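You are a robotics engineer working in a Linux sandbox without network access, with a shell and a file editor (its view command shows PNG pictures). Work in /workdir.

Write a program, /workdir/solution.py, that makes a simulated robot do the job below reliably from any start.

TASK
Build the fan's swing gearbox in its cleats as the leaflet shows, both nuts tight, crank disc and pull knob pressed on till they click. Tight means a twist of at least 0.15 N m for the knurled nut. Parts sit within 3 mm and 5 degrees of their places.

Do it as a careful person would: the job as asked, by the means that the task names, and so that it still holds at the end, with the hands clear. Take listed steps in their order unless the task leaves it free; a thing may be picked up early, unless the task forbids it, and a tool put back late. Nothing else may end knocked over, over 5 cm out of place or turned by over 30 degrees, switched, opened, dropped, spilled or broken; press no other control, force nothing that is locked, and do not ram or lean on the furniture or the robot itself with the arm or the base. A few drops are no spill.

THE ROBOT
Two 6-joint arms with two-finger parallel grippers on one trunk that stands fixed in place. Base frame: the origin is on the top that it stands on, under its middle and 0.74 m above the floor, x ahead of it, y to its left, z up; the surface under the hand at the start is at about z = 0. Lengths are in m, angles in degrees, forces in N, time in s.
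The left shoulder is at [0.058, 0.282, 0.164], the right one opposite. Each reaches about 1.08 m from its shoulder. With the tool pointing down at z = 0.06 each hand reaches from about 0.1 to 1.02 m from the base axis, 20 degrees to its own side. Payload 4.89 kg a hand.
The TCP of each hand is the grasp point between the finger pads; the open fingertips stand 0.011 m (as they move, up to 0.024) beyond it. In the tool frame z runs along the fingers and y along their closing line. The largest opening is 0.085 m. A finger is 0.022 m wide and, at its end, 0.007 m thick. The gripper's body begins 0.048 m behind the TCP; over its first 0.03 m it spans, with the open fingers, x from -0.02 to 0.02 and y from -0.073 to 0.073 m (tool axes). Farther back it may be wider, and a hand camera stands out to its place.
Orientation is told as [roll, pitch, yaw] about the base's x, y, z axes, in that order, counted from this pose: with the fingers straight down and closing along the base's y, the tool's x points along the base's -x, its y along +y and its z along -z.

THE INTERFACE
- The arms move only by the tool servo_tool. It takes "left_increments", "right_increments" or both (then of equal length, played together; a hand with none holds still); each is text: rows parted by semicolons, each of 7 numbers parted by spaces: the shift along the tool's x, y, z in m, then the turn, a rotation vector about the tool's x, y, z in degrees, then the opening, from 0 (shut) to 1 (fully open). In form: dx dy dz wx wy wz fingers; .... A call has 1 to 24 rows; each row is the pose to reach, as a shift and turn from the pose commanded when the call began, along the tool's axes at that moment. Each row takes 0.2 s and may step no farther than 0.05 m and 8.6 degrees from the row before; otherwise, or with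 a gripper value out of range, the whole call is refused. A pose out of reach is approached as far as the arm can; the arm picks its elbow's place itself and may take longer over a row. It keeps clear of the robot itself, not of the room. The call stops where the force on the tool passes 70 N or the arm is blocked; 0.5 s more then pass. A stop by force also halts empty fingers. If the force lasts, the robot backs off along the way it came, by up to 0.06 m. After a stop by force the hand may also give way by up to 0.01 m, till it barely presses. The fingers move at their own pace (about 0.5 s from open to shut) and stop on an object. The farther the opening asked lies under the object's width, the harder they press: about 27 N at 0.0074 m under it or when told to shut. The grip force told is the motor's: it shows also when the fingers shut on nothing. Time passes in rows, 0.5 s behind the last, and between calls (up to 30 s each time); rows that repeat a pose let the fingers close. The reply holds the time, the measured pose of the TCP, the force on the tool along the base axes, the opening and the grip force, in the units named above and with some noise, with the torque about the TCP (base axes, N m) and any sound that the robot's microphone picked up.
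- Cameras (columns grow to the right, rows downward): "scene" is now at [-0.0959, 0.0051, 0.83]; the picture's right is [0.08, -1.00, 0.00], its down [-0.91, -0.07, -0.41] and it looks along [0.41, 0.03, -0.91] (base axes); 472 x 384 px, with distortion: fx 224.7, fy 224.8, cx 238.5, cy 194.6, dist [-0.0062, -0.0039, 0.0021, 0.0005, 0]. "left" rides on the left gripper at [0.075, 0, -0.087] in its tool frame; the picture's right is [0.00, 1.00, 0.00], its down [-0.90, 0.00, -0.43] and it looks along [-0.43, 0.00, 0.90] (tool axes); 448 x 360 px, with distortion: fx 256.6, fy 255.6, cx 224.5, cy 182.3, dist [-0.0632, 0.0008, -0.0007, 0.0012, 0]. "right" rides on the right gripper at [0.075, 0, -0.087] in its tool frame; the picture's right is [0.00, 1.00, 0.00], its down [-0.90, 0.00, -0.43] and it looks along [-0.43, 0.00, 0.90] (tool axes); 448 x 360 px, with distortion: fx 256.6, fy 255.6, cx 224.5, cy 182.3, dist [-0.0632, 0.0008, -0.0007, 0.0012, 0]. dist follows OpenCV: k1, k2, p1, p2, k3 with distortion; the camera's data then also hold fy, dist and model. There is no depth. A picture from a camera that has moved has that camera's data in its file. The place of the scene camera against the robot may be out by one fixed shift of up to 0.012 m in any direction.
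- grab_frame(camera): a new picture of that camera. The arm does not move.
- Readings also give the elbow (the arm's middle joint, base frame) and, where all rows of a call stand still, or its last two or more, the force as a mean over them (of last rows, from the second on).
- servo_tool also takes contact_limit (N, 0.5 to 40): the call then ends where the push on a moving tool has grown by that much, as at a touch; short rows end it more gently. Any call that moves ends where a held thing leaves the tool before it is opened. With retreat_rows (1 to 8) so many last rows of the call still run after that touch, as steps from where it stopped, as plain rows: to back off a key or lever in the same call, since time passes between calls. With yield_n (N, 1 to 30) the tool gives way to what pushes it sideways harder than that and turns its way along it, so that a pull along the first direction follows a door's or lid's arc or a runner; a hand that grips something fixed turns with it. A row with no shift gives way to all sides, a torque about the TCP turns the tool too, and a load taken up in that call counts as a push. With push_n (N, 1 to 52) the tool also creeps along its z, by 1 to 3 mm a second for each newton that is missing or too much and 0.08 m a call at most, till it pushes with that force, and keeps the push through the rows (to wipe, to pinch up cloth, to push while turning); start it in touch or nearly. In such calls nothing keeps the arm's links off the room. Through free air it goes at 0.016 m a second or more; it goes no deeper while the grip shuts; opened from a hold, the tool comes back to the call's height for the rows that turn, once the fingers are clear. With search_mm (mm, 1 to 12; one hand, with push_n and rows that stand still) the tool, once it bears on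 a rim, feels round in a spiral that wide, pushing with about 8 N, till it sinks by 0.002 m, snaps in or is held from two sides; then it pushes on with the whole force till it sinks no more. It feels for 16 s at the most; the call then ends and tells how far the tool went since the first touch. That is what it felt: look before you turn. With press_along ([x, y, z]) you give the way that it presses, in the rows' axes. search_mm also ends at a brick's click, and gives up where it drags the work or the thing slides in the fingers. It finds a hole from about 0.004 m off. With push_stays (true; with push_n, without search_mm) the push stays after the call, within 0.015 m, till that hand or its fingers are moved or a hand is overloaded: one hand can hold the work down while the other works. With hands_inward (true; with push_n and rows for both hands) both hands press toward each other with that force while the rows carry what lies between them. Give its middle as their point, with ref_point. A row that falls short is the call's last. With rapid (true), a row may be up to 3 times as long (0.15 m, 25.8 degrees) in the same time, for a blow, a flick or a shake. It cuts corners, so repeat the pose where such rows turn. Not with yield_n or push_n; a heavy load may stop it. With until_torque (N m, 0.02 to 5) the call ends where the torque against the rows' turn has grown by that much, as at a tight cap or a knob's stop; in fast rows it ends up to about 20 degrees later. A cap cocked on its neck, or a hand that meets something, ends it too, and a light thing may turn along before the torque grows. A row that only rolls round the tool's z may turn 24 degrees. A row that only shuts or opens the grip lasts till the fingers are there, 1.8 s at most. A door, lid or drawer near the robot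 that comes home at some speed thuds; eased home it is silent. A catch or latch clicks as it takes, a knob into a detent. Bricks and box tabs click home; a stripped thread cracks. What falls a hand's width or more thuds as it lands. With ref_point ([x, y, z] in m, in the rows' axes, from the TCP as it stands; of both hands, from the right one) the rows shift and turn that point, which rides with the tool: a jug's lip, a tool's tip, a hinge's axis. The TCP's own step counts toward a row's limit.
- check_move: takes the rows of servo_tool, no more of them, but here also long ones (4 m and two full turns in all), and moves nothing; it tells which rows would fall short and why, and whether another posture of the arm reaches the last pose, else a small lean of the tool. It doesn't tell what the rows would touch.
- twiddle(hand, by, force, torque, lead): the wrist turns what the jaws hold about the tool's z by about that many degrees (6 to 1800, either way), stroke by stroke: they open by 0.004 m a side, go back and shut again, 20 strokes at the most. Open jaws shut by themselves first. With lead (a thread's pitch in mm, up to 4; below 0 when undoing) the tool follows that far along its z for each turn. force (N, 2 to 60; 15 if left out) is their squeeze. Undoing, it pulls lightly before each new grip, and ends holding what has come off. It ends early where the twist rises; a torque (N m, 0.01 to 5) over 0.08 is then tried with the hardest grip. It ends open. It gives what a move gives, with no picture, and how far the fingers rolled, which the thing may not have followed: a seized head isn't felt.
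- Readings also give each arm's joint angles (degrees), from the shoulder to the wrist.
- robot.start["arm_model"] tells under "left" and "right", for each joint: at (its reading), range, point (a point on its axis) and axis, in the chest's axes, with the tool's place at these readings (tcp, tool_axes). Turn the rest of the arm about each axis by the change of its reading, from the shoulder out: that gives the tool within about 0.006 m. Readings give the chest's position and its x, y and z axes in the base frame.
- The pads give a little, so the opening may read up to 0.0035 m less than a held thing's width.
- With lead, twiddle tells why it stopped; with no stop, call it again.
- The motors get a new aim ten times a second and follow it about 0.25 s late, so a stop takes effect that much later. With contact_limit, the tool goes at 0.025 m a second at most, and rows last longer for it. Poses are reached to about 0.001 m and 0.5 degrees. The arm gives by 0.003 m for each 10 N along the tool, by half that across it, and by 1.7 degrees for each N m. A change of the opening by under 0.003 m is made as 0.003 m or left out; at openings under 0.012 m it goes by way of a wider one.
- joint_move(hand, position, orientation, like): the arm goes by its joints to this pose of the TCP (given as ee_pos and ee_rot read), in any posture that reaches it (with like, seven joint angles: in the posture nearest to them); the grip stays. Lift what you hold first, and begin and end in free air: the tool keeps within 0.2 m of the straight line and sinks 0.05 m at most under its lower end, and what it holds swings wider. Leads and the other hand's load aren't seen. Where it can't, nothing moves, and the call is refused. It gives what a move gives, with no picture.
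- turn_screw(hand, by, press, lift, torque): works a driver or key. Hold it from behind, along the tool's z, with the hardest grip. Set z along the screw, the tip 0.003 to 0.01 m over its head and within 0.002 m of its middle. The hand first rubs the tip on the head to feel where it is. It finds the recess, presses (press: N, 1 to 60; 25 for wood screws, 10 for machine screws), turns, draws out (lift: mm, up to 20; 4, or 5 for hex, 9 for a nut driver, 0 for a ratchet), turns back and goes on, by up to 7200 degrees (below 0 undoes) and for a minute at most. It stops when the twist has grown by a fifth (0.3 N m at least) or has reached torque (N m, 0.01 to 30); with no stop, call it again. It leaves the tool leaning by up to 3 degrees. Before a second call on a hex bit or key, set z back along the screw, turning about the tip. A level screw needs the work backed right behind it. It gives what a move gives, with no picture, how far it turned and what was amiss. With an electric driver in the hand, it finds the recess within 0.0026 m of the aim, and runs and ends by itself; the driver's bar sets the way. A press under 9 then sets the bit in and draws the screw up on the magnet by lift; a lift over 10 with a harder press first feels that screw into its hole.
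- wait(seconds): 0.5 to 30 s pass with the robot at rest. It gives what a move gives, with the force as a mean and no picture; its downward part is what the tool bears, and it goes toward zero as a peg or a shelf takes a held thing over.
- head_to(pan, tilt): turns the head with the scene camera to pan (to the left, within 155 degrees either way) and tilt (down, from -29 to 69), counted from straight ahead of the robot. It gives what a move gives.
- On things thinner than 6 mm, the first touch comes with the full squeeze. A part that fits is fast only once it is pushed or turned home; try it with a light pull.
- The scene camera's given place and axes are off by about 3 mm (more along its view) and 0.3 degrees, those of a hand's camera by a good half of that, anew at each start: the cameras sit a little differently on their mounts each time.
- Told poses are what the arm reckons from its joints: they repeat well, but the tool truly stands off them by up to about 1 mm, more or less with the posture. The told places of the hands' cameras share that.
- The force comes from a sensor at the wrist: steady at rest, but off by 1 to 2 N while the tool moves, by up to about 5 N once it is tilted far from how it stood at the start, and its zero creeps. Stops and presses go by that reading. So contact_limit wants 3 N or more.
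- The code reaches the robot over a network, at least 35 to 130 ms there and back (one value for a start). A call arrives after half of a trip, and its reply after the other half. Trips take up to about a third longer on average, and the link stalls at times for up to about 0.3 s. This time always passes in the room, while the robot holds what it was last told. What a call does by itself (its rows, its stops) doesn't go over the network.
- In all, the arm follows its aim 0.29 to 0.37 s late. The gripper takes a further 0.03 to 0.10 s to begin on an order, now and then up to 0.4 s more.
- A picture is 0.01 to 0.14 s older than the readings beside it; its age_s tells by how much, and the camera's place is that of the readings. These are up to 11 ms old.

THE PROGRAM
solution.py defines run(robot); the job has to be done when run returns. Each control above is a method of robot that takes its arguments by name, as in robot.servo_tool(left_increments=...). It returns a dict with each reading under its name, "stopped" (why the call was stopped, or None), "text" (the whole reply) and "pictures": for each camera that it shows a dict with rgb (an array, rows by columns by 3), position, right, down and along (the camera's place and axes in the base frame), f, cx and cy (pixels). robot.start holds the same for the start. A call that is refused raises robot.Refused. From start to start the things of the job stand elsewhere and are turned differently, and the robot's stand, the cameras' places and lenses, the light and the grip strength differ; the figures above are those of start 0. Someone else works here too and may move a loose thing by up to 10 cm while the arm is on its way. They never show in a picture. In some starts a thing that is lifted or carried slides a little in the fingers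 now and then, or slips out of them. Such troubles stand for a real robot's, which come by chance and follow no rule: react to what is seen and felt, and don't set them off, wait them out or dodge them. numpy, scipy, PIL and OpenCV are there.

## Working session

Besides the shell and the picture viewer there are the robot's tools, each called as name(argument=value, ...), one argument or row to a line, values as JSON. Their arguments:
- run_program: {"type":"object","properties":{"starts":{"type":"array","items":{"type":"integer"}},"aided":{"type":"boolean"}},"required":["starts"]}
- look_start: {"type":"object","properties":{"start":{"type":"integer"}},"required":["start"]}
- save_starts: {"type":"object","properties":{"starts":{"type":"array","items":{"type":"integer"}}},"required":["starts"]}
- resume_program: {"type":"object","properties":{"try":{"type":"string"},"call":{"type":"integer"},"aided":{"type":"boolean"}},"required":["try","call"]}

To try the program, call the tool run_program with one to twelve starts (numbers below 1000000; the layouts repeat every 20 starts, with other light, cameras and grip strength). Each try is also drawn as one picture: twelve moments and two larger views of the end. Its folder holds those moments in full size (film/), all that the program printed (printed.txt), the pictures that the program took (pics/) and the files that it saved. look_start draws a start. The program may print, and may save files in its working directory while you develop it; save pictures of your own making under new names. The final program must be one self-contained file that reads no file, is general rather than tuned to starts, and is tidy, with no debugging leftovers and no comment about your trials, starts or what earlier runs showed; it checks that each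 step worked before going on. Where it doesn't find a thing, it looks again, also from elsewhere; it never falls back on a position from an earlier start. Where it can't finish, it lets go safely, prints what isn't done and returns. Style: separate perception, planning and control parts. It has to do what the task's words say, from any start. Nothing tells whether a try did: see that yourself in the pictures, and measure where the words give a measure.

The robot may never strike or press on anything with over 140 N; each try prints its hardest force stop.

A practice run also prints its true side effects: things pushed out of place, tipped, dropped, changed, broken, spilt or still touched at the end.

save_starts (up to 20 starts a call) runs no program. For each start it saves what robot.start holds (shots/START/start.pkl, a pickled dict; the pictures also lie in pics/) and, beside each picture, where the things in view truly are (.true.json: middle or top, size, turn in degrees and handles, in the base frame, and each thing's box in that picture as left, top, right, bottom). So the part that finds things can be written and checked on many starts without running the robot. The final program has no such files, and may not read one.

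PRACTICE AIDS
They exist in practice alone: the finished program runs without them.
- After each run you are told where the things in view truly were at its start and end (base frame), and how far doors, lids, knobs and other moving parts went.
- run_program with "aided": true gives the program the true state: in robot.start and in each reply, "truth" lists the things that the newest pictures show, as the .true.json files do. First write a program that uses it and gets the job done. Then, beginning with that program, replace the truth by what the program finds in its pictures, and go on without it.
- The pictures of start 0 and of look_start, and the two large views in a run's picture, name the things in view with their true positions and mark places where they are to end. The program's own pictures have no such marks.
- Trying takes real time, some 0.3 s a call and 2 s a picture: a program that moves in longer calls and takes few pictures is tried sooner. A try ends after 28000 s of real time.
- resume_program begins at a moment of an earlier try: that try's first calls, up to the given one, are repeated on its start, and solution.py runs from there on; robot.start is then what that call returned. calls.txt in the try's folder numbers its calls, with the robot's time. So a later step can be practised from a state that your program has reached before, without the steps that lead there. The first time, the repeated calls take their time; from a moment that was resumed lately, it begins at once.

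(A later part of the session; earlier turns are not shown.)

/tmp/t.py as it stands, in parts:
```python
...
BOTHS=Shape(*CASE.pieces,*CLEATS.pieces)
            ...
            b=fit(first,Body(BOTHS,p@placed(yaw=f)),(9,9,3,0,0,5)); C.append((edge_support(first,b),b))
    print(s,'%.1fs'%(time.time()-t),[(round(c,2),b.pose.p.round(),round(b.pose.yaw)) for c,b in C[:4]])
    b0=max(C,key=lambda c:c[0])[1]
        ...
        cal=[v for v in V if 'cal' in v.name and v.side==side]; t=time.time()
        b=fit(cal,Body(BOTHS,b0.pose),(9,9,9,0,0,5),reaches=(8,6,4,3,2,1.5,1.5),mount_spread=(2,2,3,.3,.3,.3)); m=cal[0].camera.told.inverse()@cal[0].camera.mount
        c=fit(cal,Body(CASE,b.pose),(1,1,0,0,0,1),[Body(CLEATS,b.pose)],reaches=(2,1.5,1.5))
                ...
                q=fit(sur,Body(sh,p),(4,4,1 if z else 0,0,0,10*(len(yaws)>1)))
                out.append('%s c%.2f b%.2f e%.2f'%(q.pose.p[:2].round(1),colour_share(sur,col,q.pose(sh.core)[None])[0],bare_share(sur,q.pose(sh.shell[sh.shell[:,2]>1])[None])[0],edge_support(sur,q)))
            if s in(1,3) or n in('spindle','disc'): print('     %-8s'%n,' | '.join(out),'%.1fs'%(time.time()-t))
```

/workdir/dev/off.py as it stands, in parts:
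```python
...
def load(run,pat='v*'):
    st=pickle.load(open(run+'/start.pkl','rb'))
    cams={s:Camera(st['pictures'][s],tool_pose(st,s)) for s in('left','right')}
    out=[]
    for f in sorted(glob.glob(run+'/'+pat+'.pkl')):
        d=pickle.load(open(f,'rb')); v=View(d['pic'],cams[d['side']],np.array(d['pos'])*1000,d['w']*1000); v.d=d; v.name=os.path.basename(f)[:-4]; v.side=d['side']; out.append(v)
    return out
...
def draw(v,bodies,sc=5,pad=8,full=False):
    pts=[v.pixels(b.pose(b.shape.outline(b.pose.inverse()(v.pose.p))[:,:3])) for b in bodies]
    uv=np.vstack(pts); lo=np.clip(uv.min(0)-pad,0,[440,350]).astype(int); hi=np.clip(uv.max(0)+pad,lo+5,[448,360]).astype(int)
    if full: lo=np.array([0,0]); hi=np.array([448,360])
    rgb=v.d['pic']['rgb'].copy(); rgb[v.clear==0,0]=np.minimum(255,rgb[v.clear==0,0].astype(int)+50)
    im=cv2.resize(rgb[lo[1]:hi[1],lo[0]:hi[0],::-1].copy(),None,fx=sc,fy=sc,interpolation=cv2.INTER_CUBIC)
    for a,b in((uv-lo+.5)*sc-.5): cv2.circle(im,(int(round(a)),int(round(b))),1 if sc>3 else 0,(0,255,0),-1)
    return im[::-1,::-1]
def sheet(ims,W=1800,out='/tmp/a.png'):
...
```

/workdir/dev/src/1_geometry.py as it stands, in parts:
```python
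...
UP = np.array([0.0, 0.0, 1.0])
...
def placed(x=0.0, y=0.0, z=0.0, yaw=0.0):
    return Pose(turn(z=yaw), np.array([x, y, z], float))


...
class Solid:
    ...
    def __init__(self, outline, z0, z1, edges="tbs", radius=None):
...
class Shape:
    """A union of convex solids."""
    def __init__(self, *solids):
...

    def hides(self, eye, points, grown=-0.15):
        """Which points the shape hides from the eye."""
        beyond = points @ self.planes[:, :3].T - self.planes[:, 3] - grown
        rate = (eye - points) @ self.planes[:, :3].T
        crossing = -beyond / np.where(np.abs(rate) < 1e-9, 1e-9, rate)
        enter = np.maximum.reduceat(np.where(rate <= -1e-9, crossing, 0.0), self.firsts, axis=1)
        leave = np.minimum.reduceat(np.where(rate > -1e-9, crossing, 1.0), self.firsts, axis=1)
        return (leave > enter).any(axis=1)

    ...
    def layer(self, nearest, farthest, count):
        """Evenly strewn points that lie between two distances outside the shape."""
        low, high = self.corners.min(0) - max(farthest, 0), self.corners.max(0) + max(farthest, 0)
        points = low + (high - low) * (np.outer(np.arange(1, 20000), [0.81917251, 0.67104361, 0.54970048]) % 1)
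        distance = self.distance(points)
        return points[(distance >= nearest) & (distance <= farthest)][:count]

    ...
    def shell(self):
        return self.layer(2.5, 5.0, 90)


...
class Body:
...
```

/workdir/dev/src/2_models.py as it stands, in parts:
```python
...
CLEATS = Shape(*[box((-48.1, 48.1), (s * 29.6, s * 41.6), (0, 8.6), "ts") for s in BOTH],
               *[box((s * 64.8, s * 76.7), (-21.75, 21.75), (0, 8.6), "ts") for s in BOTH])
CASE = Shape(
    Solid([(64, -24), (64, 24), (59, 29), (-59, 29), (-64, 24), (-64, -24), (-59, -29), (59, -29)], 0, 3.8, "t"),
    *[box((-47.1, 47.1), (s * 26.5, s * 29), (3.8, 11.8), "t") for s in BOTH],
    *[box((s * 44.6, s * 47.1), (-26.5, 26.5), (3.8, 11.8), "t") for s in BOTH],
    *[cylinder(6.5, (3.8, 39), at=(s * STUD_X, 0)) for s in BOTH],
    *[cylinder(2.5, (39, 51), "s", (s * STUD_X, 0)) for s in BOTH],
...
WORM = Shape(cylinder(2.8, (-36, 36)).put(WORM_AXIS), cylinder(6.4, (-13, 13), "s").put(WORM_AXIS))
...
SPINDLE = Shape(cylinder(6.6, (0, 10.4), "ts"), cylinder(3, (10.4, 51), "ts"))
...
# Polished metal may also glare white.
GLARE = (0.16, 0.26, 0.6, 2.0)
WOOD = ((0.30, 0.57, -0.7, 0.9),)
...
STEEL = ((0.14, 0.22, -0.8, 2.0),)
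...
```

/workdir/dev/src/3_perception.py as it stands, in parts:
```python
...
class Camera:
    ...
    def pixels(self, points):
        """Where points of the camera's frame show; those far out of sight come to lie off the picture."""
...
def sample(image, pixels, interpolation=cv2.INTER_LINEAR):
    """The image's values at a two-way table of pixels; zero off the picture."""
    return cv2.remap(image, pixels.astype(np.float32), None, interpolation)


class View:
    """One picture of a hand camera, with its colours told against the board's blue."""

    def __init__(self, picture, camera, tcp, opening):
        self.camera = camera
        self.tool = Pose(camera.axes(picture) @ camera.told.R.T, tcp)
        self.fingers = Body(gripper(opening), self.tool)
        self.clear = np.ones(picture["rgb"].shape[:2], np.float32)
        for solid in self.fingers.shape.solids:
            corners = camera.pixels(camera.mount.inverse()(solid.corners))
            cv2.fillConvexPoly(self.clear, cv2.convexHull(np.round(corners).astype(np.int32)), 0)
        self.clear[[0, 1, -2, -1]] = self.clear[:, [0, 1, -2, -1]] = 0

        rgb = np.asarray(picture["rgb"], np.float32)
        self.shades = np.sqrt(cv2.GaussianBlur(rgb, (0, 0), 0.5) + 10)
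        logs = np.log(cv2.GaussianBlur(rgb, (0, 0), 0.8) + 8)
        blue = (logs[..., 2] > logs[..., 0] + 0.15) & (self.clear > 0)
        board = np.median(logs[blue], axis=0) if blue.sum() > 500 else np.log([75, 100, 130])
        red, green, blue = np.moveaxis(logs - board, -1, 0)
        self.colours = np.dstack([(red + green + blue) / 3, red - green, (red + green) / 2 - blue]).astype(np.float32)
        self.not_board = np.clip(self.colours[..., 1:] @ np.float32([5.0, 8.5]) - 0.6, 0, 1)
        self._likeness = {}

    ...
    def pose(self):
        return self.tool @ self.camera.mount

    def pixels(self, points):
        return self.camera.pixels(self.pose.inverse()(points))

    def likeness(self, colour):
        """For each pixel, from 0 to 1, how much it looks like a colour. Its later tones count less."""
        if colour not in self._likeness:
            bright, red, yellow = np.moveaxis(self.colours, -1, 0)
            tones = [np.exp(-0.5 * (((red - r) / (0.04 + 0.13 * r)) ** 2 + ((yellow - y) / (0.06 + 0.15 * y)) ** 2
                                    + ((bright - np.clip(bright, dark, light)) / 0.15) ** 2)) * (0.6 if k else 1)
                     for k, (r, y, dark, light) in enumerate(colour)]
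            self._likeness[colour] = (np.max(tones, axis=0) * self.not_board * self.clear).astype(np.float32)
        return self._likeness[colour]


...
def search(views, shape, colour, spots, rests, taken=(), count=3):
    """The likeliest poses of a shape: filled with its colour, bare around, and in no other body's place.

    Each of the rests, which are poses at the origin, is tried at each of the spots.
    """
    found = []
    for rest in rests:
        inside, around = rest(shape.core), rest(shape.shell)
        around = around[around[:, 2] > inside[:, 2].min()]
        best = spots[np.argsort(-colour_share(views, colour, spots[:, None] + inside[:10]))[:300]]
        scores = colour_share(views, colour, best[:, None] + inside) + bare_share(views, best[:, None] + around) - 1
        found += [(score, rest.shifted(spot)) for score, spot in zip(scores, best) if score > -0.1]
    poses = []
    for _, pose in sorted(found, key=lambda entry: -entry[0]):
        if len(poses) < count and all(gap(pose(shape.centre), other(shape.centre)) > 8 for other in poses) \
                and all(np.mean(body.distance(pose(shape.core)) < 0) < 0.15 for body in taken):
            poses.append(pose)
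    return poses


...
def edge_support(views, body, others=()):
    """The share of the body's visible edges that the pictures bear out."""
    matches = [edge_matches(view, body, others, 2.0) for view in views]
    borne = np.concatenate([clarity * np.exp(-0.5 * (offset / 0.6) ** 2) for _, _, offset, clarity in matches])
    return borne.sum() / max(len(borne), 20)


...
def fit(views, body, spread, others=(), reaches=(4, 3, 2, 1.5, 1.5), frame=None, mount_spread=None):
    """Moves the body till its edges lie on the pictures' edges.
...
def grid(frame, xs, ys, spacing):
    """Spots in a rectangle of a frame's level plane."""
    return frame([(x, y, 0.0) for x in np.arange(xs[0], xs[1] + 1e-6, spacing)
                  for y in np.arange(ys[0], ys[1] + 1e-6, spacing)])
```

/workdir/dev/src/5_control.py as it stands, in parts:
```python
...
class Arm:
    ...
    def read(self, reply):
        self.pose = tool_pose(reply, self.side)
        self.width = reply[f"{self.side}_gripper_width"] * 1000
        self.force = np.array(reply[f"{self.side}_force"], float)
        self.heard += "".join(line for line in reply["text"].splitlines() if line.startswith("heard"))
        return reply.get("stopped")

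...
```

View /tmp/a.png

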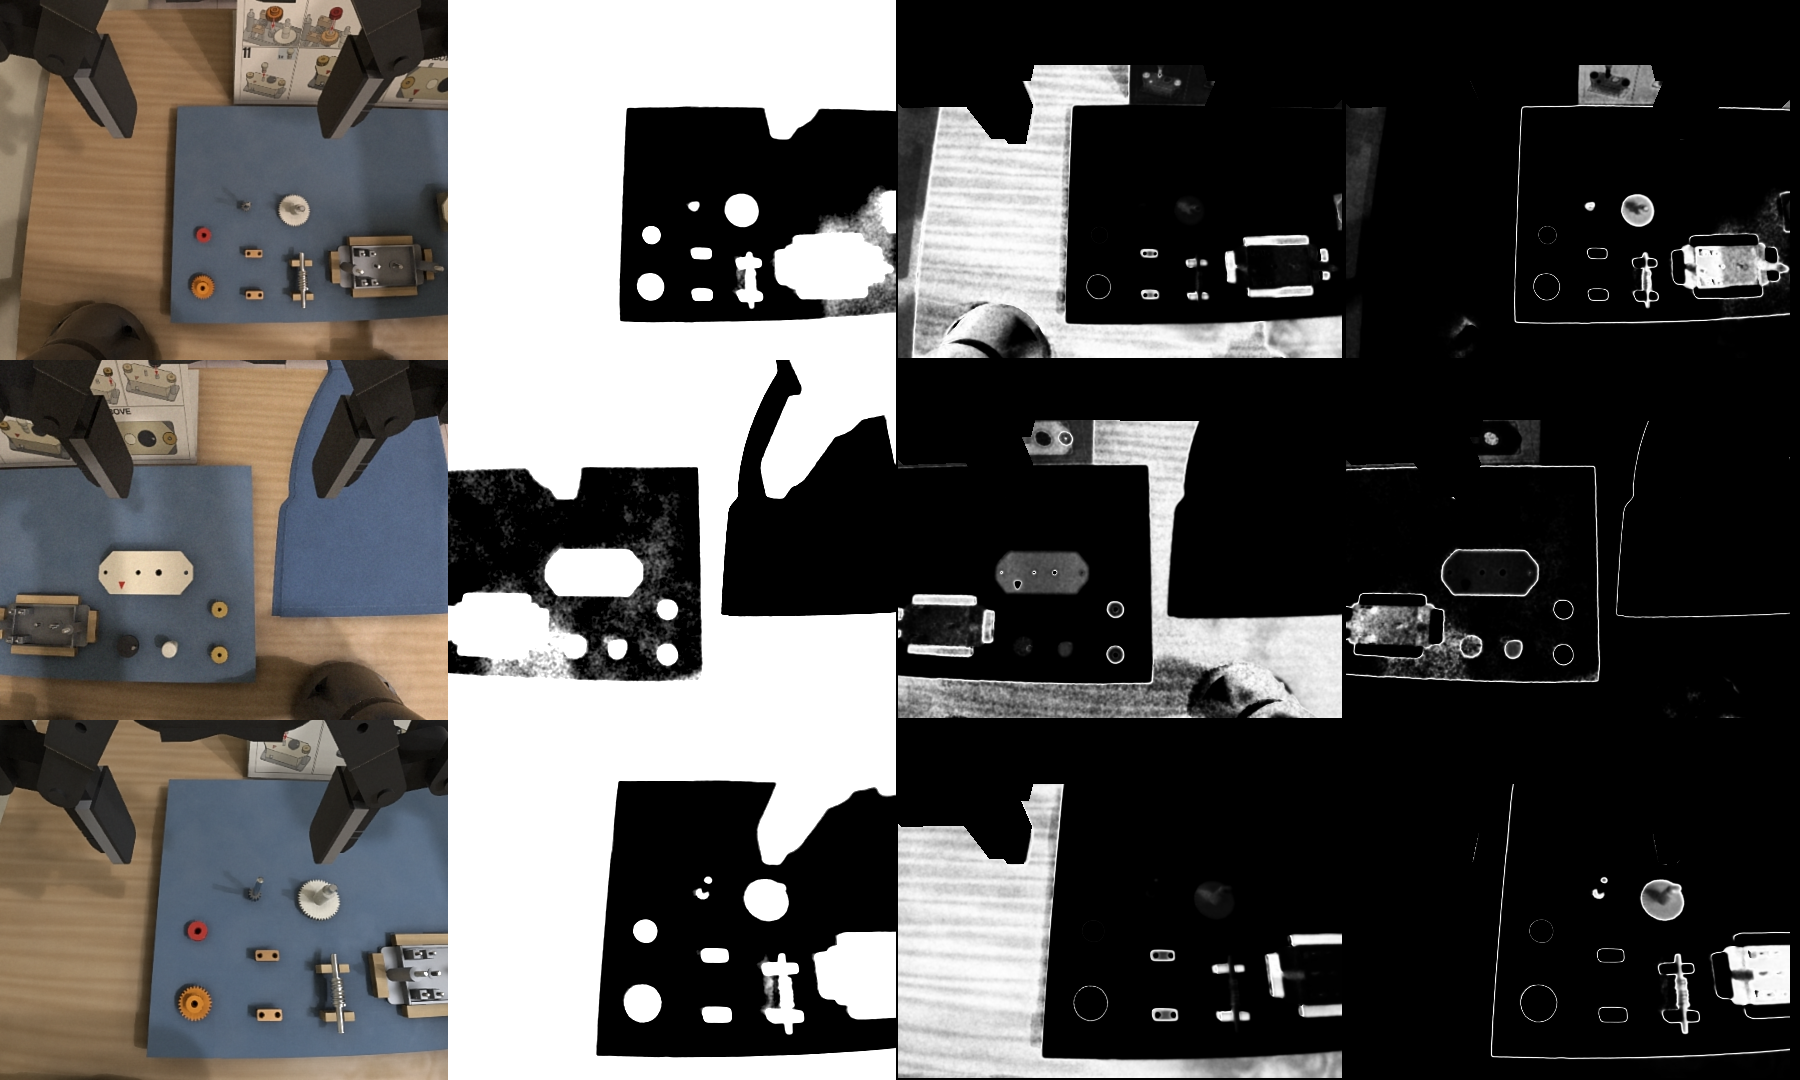

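```bash
cd /workdir; python - <<'E'
s=open('dev/src/3_perception.py').read()
s=s.replace('def __init__(self, picture, camera, tcp, opening):','def __init__(self, picture, camera, tcp, opening, board):')
s=s.replace('''    """One picture of a hand camera, with its colours told against the board's blue."""''','''    """One picture of a hand camera, with its colours told against the blue that it shows at the board's spots."""''')
a=s.index("        blue = (logs[..., 2]"); b=s.index("        self._likeness = {}")
s=s[:a]+'''        pixels = self.pixels(board)[None]
        tones = sample(logs, pixels)[sample(self.clear, pixels) > 0.99]
        tones = tones[tones[:, 2] > tones[:, 0] + 0.15]
        red, green, blue = np.moveaxis(logs - (np.median(tones, axis=0) if len(tones) > 20 else np.log(BLUE)), -1, 0)
        self.colours = np.dstack([(red + green + blue) / 3, red - green, (red + green) / 2 - blue]).astype(np.float32)
        self.not_board = np.clip(self.colours[..., 1:] @ np.float32([4.2, 7.1]) - 1.15, 0, 1)
'''+s[b:]
s=s.replace('''            self._likeness[colour] = (np.max(tones, axis=0) * self.not_board * self.clear).astype(np.float32)
''','''            alike = np.max(tones, axis=0) * self.not_board
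            if colour is STEEL:  # It mirrors the board, so that little but its streaks sets it off.
                streaks = cv2.GaussianBlur(np.abs(bright - cv2.medianBlur(cv2.medianBlur(bright, 5), 5)), (0, 0), 1.2)
                alike = np.maximum(alike, np.clip(streaks * 25 - 0.3, 0, 0.8) * (yellow < 0.35))
            self._likeness[colour] = (alike * self.clear).astype(np.float32)
''')
s=s.replace('''        inside, around = rest(shape.core), rest(shape.shell)
        around = around[around[:, 2] > inside[:, 2].min()]
''','''        inside, around = rest(shape.core), Body(shape, rest).surroundings()
''')
open('dev/src/3_perception.py','w').write(s)
s=open('dev/src/1_geometry.py').read()
s=s.replace("self.layer(2.5, 5.0, 90)","self.layer(2.5, 5.0, 200)")
s=s.replace('''    def hides(self, eye, points, grown=-0.15):
        rays''','''    def surroundings(self):
        """Points close beside the body, neither over nor under it."""
        points = self.pose(self.shape.shell)
        below = np.column_stack([points[:, :2], np.full(len(points), self.bottom - 5)])
        return points[~self.hides(self.centre + 1e5 * UP, below, 2.0) & (points[:, 2] > self.bottom)][:60]

    def hides(self, eye, points, grown=-0.15):
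        rays''')
open('dev/src/1_geometry.py','w').write(s)
s=open('dev/src/2_models.py').read()
s=s.replace('GLARE = (','BLUE = (80, 105, 135)\nGLARE = (')
open('dev/src/2_models.py','w').write(s)
s=open('dev/off.py').read()
s=s.replace("d['w']*1000); v.d","d['w']*1000,grid(placed(z=24),(150,480),(-250,280),6)); v.d")
open('dev/off.py','w').write(s)
s=open('/tmp/t.py').read()
s=s.replace("q.pose(sh.shell[sh.shell[:,2]>1])[None]","q.surroundings()[None]").replace("b=fit(cal,Body(BOTHS","b=fit(cal+[v for v in V if 'sur' in v.name and v.side==side],Body(BOTHS").replace("(round(c,2),","(round(float(c),2),")
open('/tmp/t.py','w').write(s)
E
python /tmp/t.py
```

```text
1 1.6s [(0.54, array([241.,  64.,  23.]), 90), (0.64, array([241.,  64.,  23.]), -90), (0.09, array([134.,  37.,  24.]), 1), (0.09, array([134.,  37.,  23.]), -179)]
  left [241.98  64.46  24.44] -90.01 sup 0.75 flip 0.60 mount [ 0.16  1.91 -1.82] [ 0.09  0.08 -0.08] case alone [0.02 0.01 0.  ] -90.02 0.9s
     cradle   [226.9 184.7] c0.73 b0.88 e0.78 | [225.  176.4] c0.41 b0.81 e0.30 | [188.1 250. ] c0.53 b0.67 e0.19 0.6s
     worm     [228.1 185. ] c0.71 b0.81 e0.30 | [220.1 185. ] c0.70 b0.73 e0.49 | [211.8 184.9] c0.63 b0.72 e0.33 0.6s
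     block    [206.8 249.8] c0.73 b0.99 e0.81 | [262.  249.8] c0.75 b1.00 e0.84 | [262.  258.3] c0.51 b0.90 e0.34 0.4s
     gear     [322.  189.7] c0.90 b0.99 e0.59 | [314.4 187.9] c0.81 b0.74 e0.17 | [322.4 181.6] c0.77 b0.74 e0.18 0.1s
     spindle  [327.4 260. ] c0.79 b1.00 e0.55 | [268.5 125.6] c0.80 b0.52 e0.27 0.1s
     wheel    [216.8 320. ] c0.77 b0.74 e0.63 | [210.1 321.8] c0.69 b0.64 e0.26 | [212.8 315. ] c0.66 b0.65 e0.27 0.1s
     ring     [286.9 319.8] c0.80 b0.99 e0.88 | [289.8 325. ] c0.54 b0.72 e0.30 | [281.4 324.8] c0.46 b0.70 e0.20 0.1s
  right [241.95  64.91  23.68] -89.97 sup 0.62 flip 0.52 mount [-0.35  1.88 -1.02] [-0.16  0.1  -0.01] case alone [0.   0.01 0.  ] -90.02 0.7s
     cover    [317.  -85.2] c0.90 b0.98 e0.65 | [317.  -92.5] c0.92 b0.90 e0.40 | [ 317.  -106.5] c0.89 b0.88 e0.33 1.4s
     nut      [ 267.1 -185.1] c0.71 b0.99 e0.72 | [ 207.  -185.2] c0.59 b0.98 e0.74 | [ 274.9 -190.9] c0.43 b0.74 e0.15 0.1s
     disc     [217. -60.] c0.67 b1.00 e0.42 | [213.3 -62.8] c0.61 b0.94 e0.15 | [217.2  10.2] c0.56 b0.39 e0.16 0.2s
     knob     [ 216.9 -120.4] c0.98 b1.00 e0.77 | [ 337.2 -128.2] c0.84 b0.40 e0.17 | [ 328.7 -140.8] c0.84 b0.44 e0.15 0.1s
3 1.5s [(0.56, array([189.,  15.,  27.]), 90), (0.65, array([189.,  15.,  27.]), -90), (0.09, array([112.,   5.,  25.]), 107), (0.09, array([110.,   5.,  23.]), -72)]
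  left [191.65  15.01  24.81] -89.98 sup 0.72 flip 0.57 mount [ 1.67 -0.13  2.52] [-0.23  0.15 -0.05] case alone [0.05 0.   0.  ] -90.0 0.8s
     cradle   [176.6 134.9] c0.69 b0.90 e0.78 | [174.9 125.9] c0.41 b0.74 e0.26 | [137.7 200.6] c0.54 b0.67 e0.20 0.7s
     worm     [179.3 136.1] c0.73 b0.84 e0.33 | [169.9 135.5] c0.73 b0.73 e0.48 | [161.7 135. ] c0.64 b0.73 e0.33 0.7s
     block    [156.3 200.2] c0.71 b0.99 e0.78 | [211.6 200.1] c0.71 b1.00 e0.82 | [211.6 208.3] c0.50 b0.90 e0.35 0.5s
     gear     [271.7 140.3] c0.88 b0.99 e0.56 | [264.8 139. ] c0.79 b0.75 e0.20 | [272.1 132.2] c0.75 b0.73 e0.18 0.2s
     spindle  [275.5 210.5] c0.77 b1.00 e0.46 0.1s
     wheel    [166.4 270.3] c0.73 b0.73 e0.62 | [160. 272.] c0.66 b0.64 e0.27 | [162.3 265. ] c0.62 b0.64 e0.27 0.1s
     ring     [236.4 270.1] c0.81 b0.99 e0.85 | [236.2 262.7] c0.45 b0.73 e0.17 | [239.4 275. ] c0.55 b0.72 e0.29 0.1s
  right [191.49  15.01  24.02] -89.99 sup 0.72 flip 0.58 mount [-0.19  0.2   2.72] [-0.22  0.06 -0.02] case alone [ 0.01 -0.04  0.  ] -89.99 0.8s
     cover    [ 266.5 -134.9] c0.90 b0.98 e0.72 | [ 266.5 -142. ] c0.92 b0.90 e0.42 | [ 266.5 -128.7] c0.90 b0.91 e0.42 1.3s
     nut      [ 216.5 -234.9] c0.54 b0.99 e0.79 | [ 156.5 -235. ] c0.50 b0.98 e0.78 | [ 222.  -242.5] c0.34 b0.86 e0.18 0.1s
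     disc     [ 166.5 -109.9] c0.64 b1.00 e0.63 0.1s
     knob     [ 166.4 -169.9] c0.96 b0.99 e0.79 | [ 286.8 -177.6] c0.88 b0.41 e0.17 | [ 273.7 -189.5] c0.87 b0.37 e0.23 0.1s
4 1.4s [(0.61, array([241., -36.,  22.]), 90), (0.7, array([241., -36.,  22.]), -90), (0.1, array([135., -11.,  23.]), 0), (0.1, array([134., -11.,  21.]), -180)]
  left [242.04 -34.94  24.29] -90.02 sup 0.71 flip 0.58 mount [-1.97  0.51 -0.05] [-0.02  0.09  0.03] case alone [-0.01  0.02  0.  ] -90.04 0.8s
     spindle  [327.  160.1] c0.78 b1.00 e0.54 | [268.9  26.4] c0.78 b0.53 e0.26 | [212.7  82.3] c0.62 b0.44 e0.30 0.1s
  right [242.14 -34.95  23.89] -89.96 sup 0.72 flip 0.59 mount [ 0.06  0.65 -1.32] [0.01 0.15 0.06] case alone [-0.    0.02  0.  ] -89.96 0.9s
     disc     [ 217.3 -160.2] c0.91 b1.00 e0.72 | [ 217.3 -160.2] c0.91 b1.00 e0.72 | [ 215.1 -154.6] c0.83 b0.95 e0.16 0.2s
7 1.5s [(0.45, array([243., -32.,  25.]), 90), (0.5, array([243., -32.,  24.]), -90), (0.08, array([136., -42.,  27.]), 0), (0.09, array([136., -42.,  26.]), 180)]
  left [241.97 -35.18  23.79] -90.05 sup 0.72 flip 0.59 mount [ 0.02 -0.64  1.38] [-0.01  0.02 -0.14] case alone [-0.01  0.02  0.  ] -90.04 0.8s
     spindle  [327.6 159.8] c0.78 b1.00 e0.57 | [308.5 103.9] c0.78 b0.55 e0.25 | [306.3  96.6] c0.76 b0.46 e0.21 0.1s
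  right [242.71 -34.63  24.11] -89.93 sup 0.71 flip 0.58 mount [-1.38  1.35  2.39] [ 0.2   0.06 -0.3 ] case alone [0.   0.01 0.  ] -89.96 0.9s
     disc     [ 217.9 -160. ] c0.90 b1.00 e0.74 | [ 217.9 -160. ] c0.90 b1.00 e0.74 | [ 215.  -154.2] c0.80 b0.94 e0.14 0.2s
```

```bash
cd /workdir; cat > /tmp/t2.py <<'E'
sys_=__import__('sys'); sys_.path.insert(0,'dev')
from off import *
ims=[]
BOTHS=Shape(*CASE.pieces,*CLEATS.pieces)
for s,c in((1,(242,65)),(7,(242,-35))):
    V=[v for v in load(f'runs/016_start{s}') if v.side=='left'][1:]
    b=fit(V,Body(BOTHS,placed(*c,24,-90)),(9,9,0,0,0,5),reaches=(8,6,4,3,2,1.5,1.5),mount_spread=(2,2,3,.3,.3,.3))
    w=Body(WORM,b.pose@placed(-120,-15,9)); print(w.pose.p,edge_support(V,w)); fit(V,w,(2,2,2,0,0,3)); print(w.pose.p,edge_support(V,w))
    for k in(0,3,4,7):
        ims.append(draw(V[k],[w],5)); ims.append(cv2.resize(draw(V[k],[w],1+0*k)*0+1,None,fx=.1,fy=1))
    w=Body(SPINDLE,b.pose@placed(-195,85,0)); print(w.pose.p,edge_support(V,w)); fit(V,w,(2,2,0,0,0,0)); print(w.pose.p,edge_support(V,w))
    for k in(4,5,6,7,8): ims.append(draw(V[k],[w],7))
sheet(ims)
E
python /tmp/t2.py
```

```text
[226.98 184.45  33.  ] 0.5361740929616458
[226.84 185.03  32.59] 0.6250241161406499
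[327.   259.44  24.  ] 0.5750034433065035
[327.11 259.79  24.  ] 0.6061946413437685
[227.09  84.83  33.  ] 0.5336617558447109
[226.97  85.33  32.56] 0.5897479581246853
[327.15 159.74  24.  ] 0.5636777306898141
[327.51 159.87  24.  ] 0.5643868400604943
```

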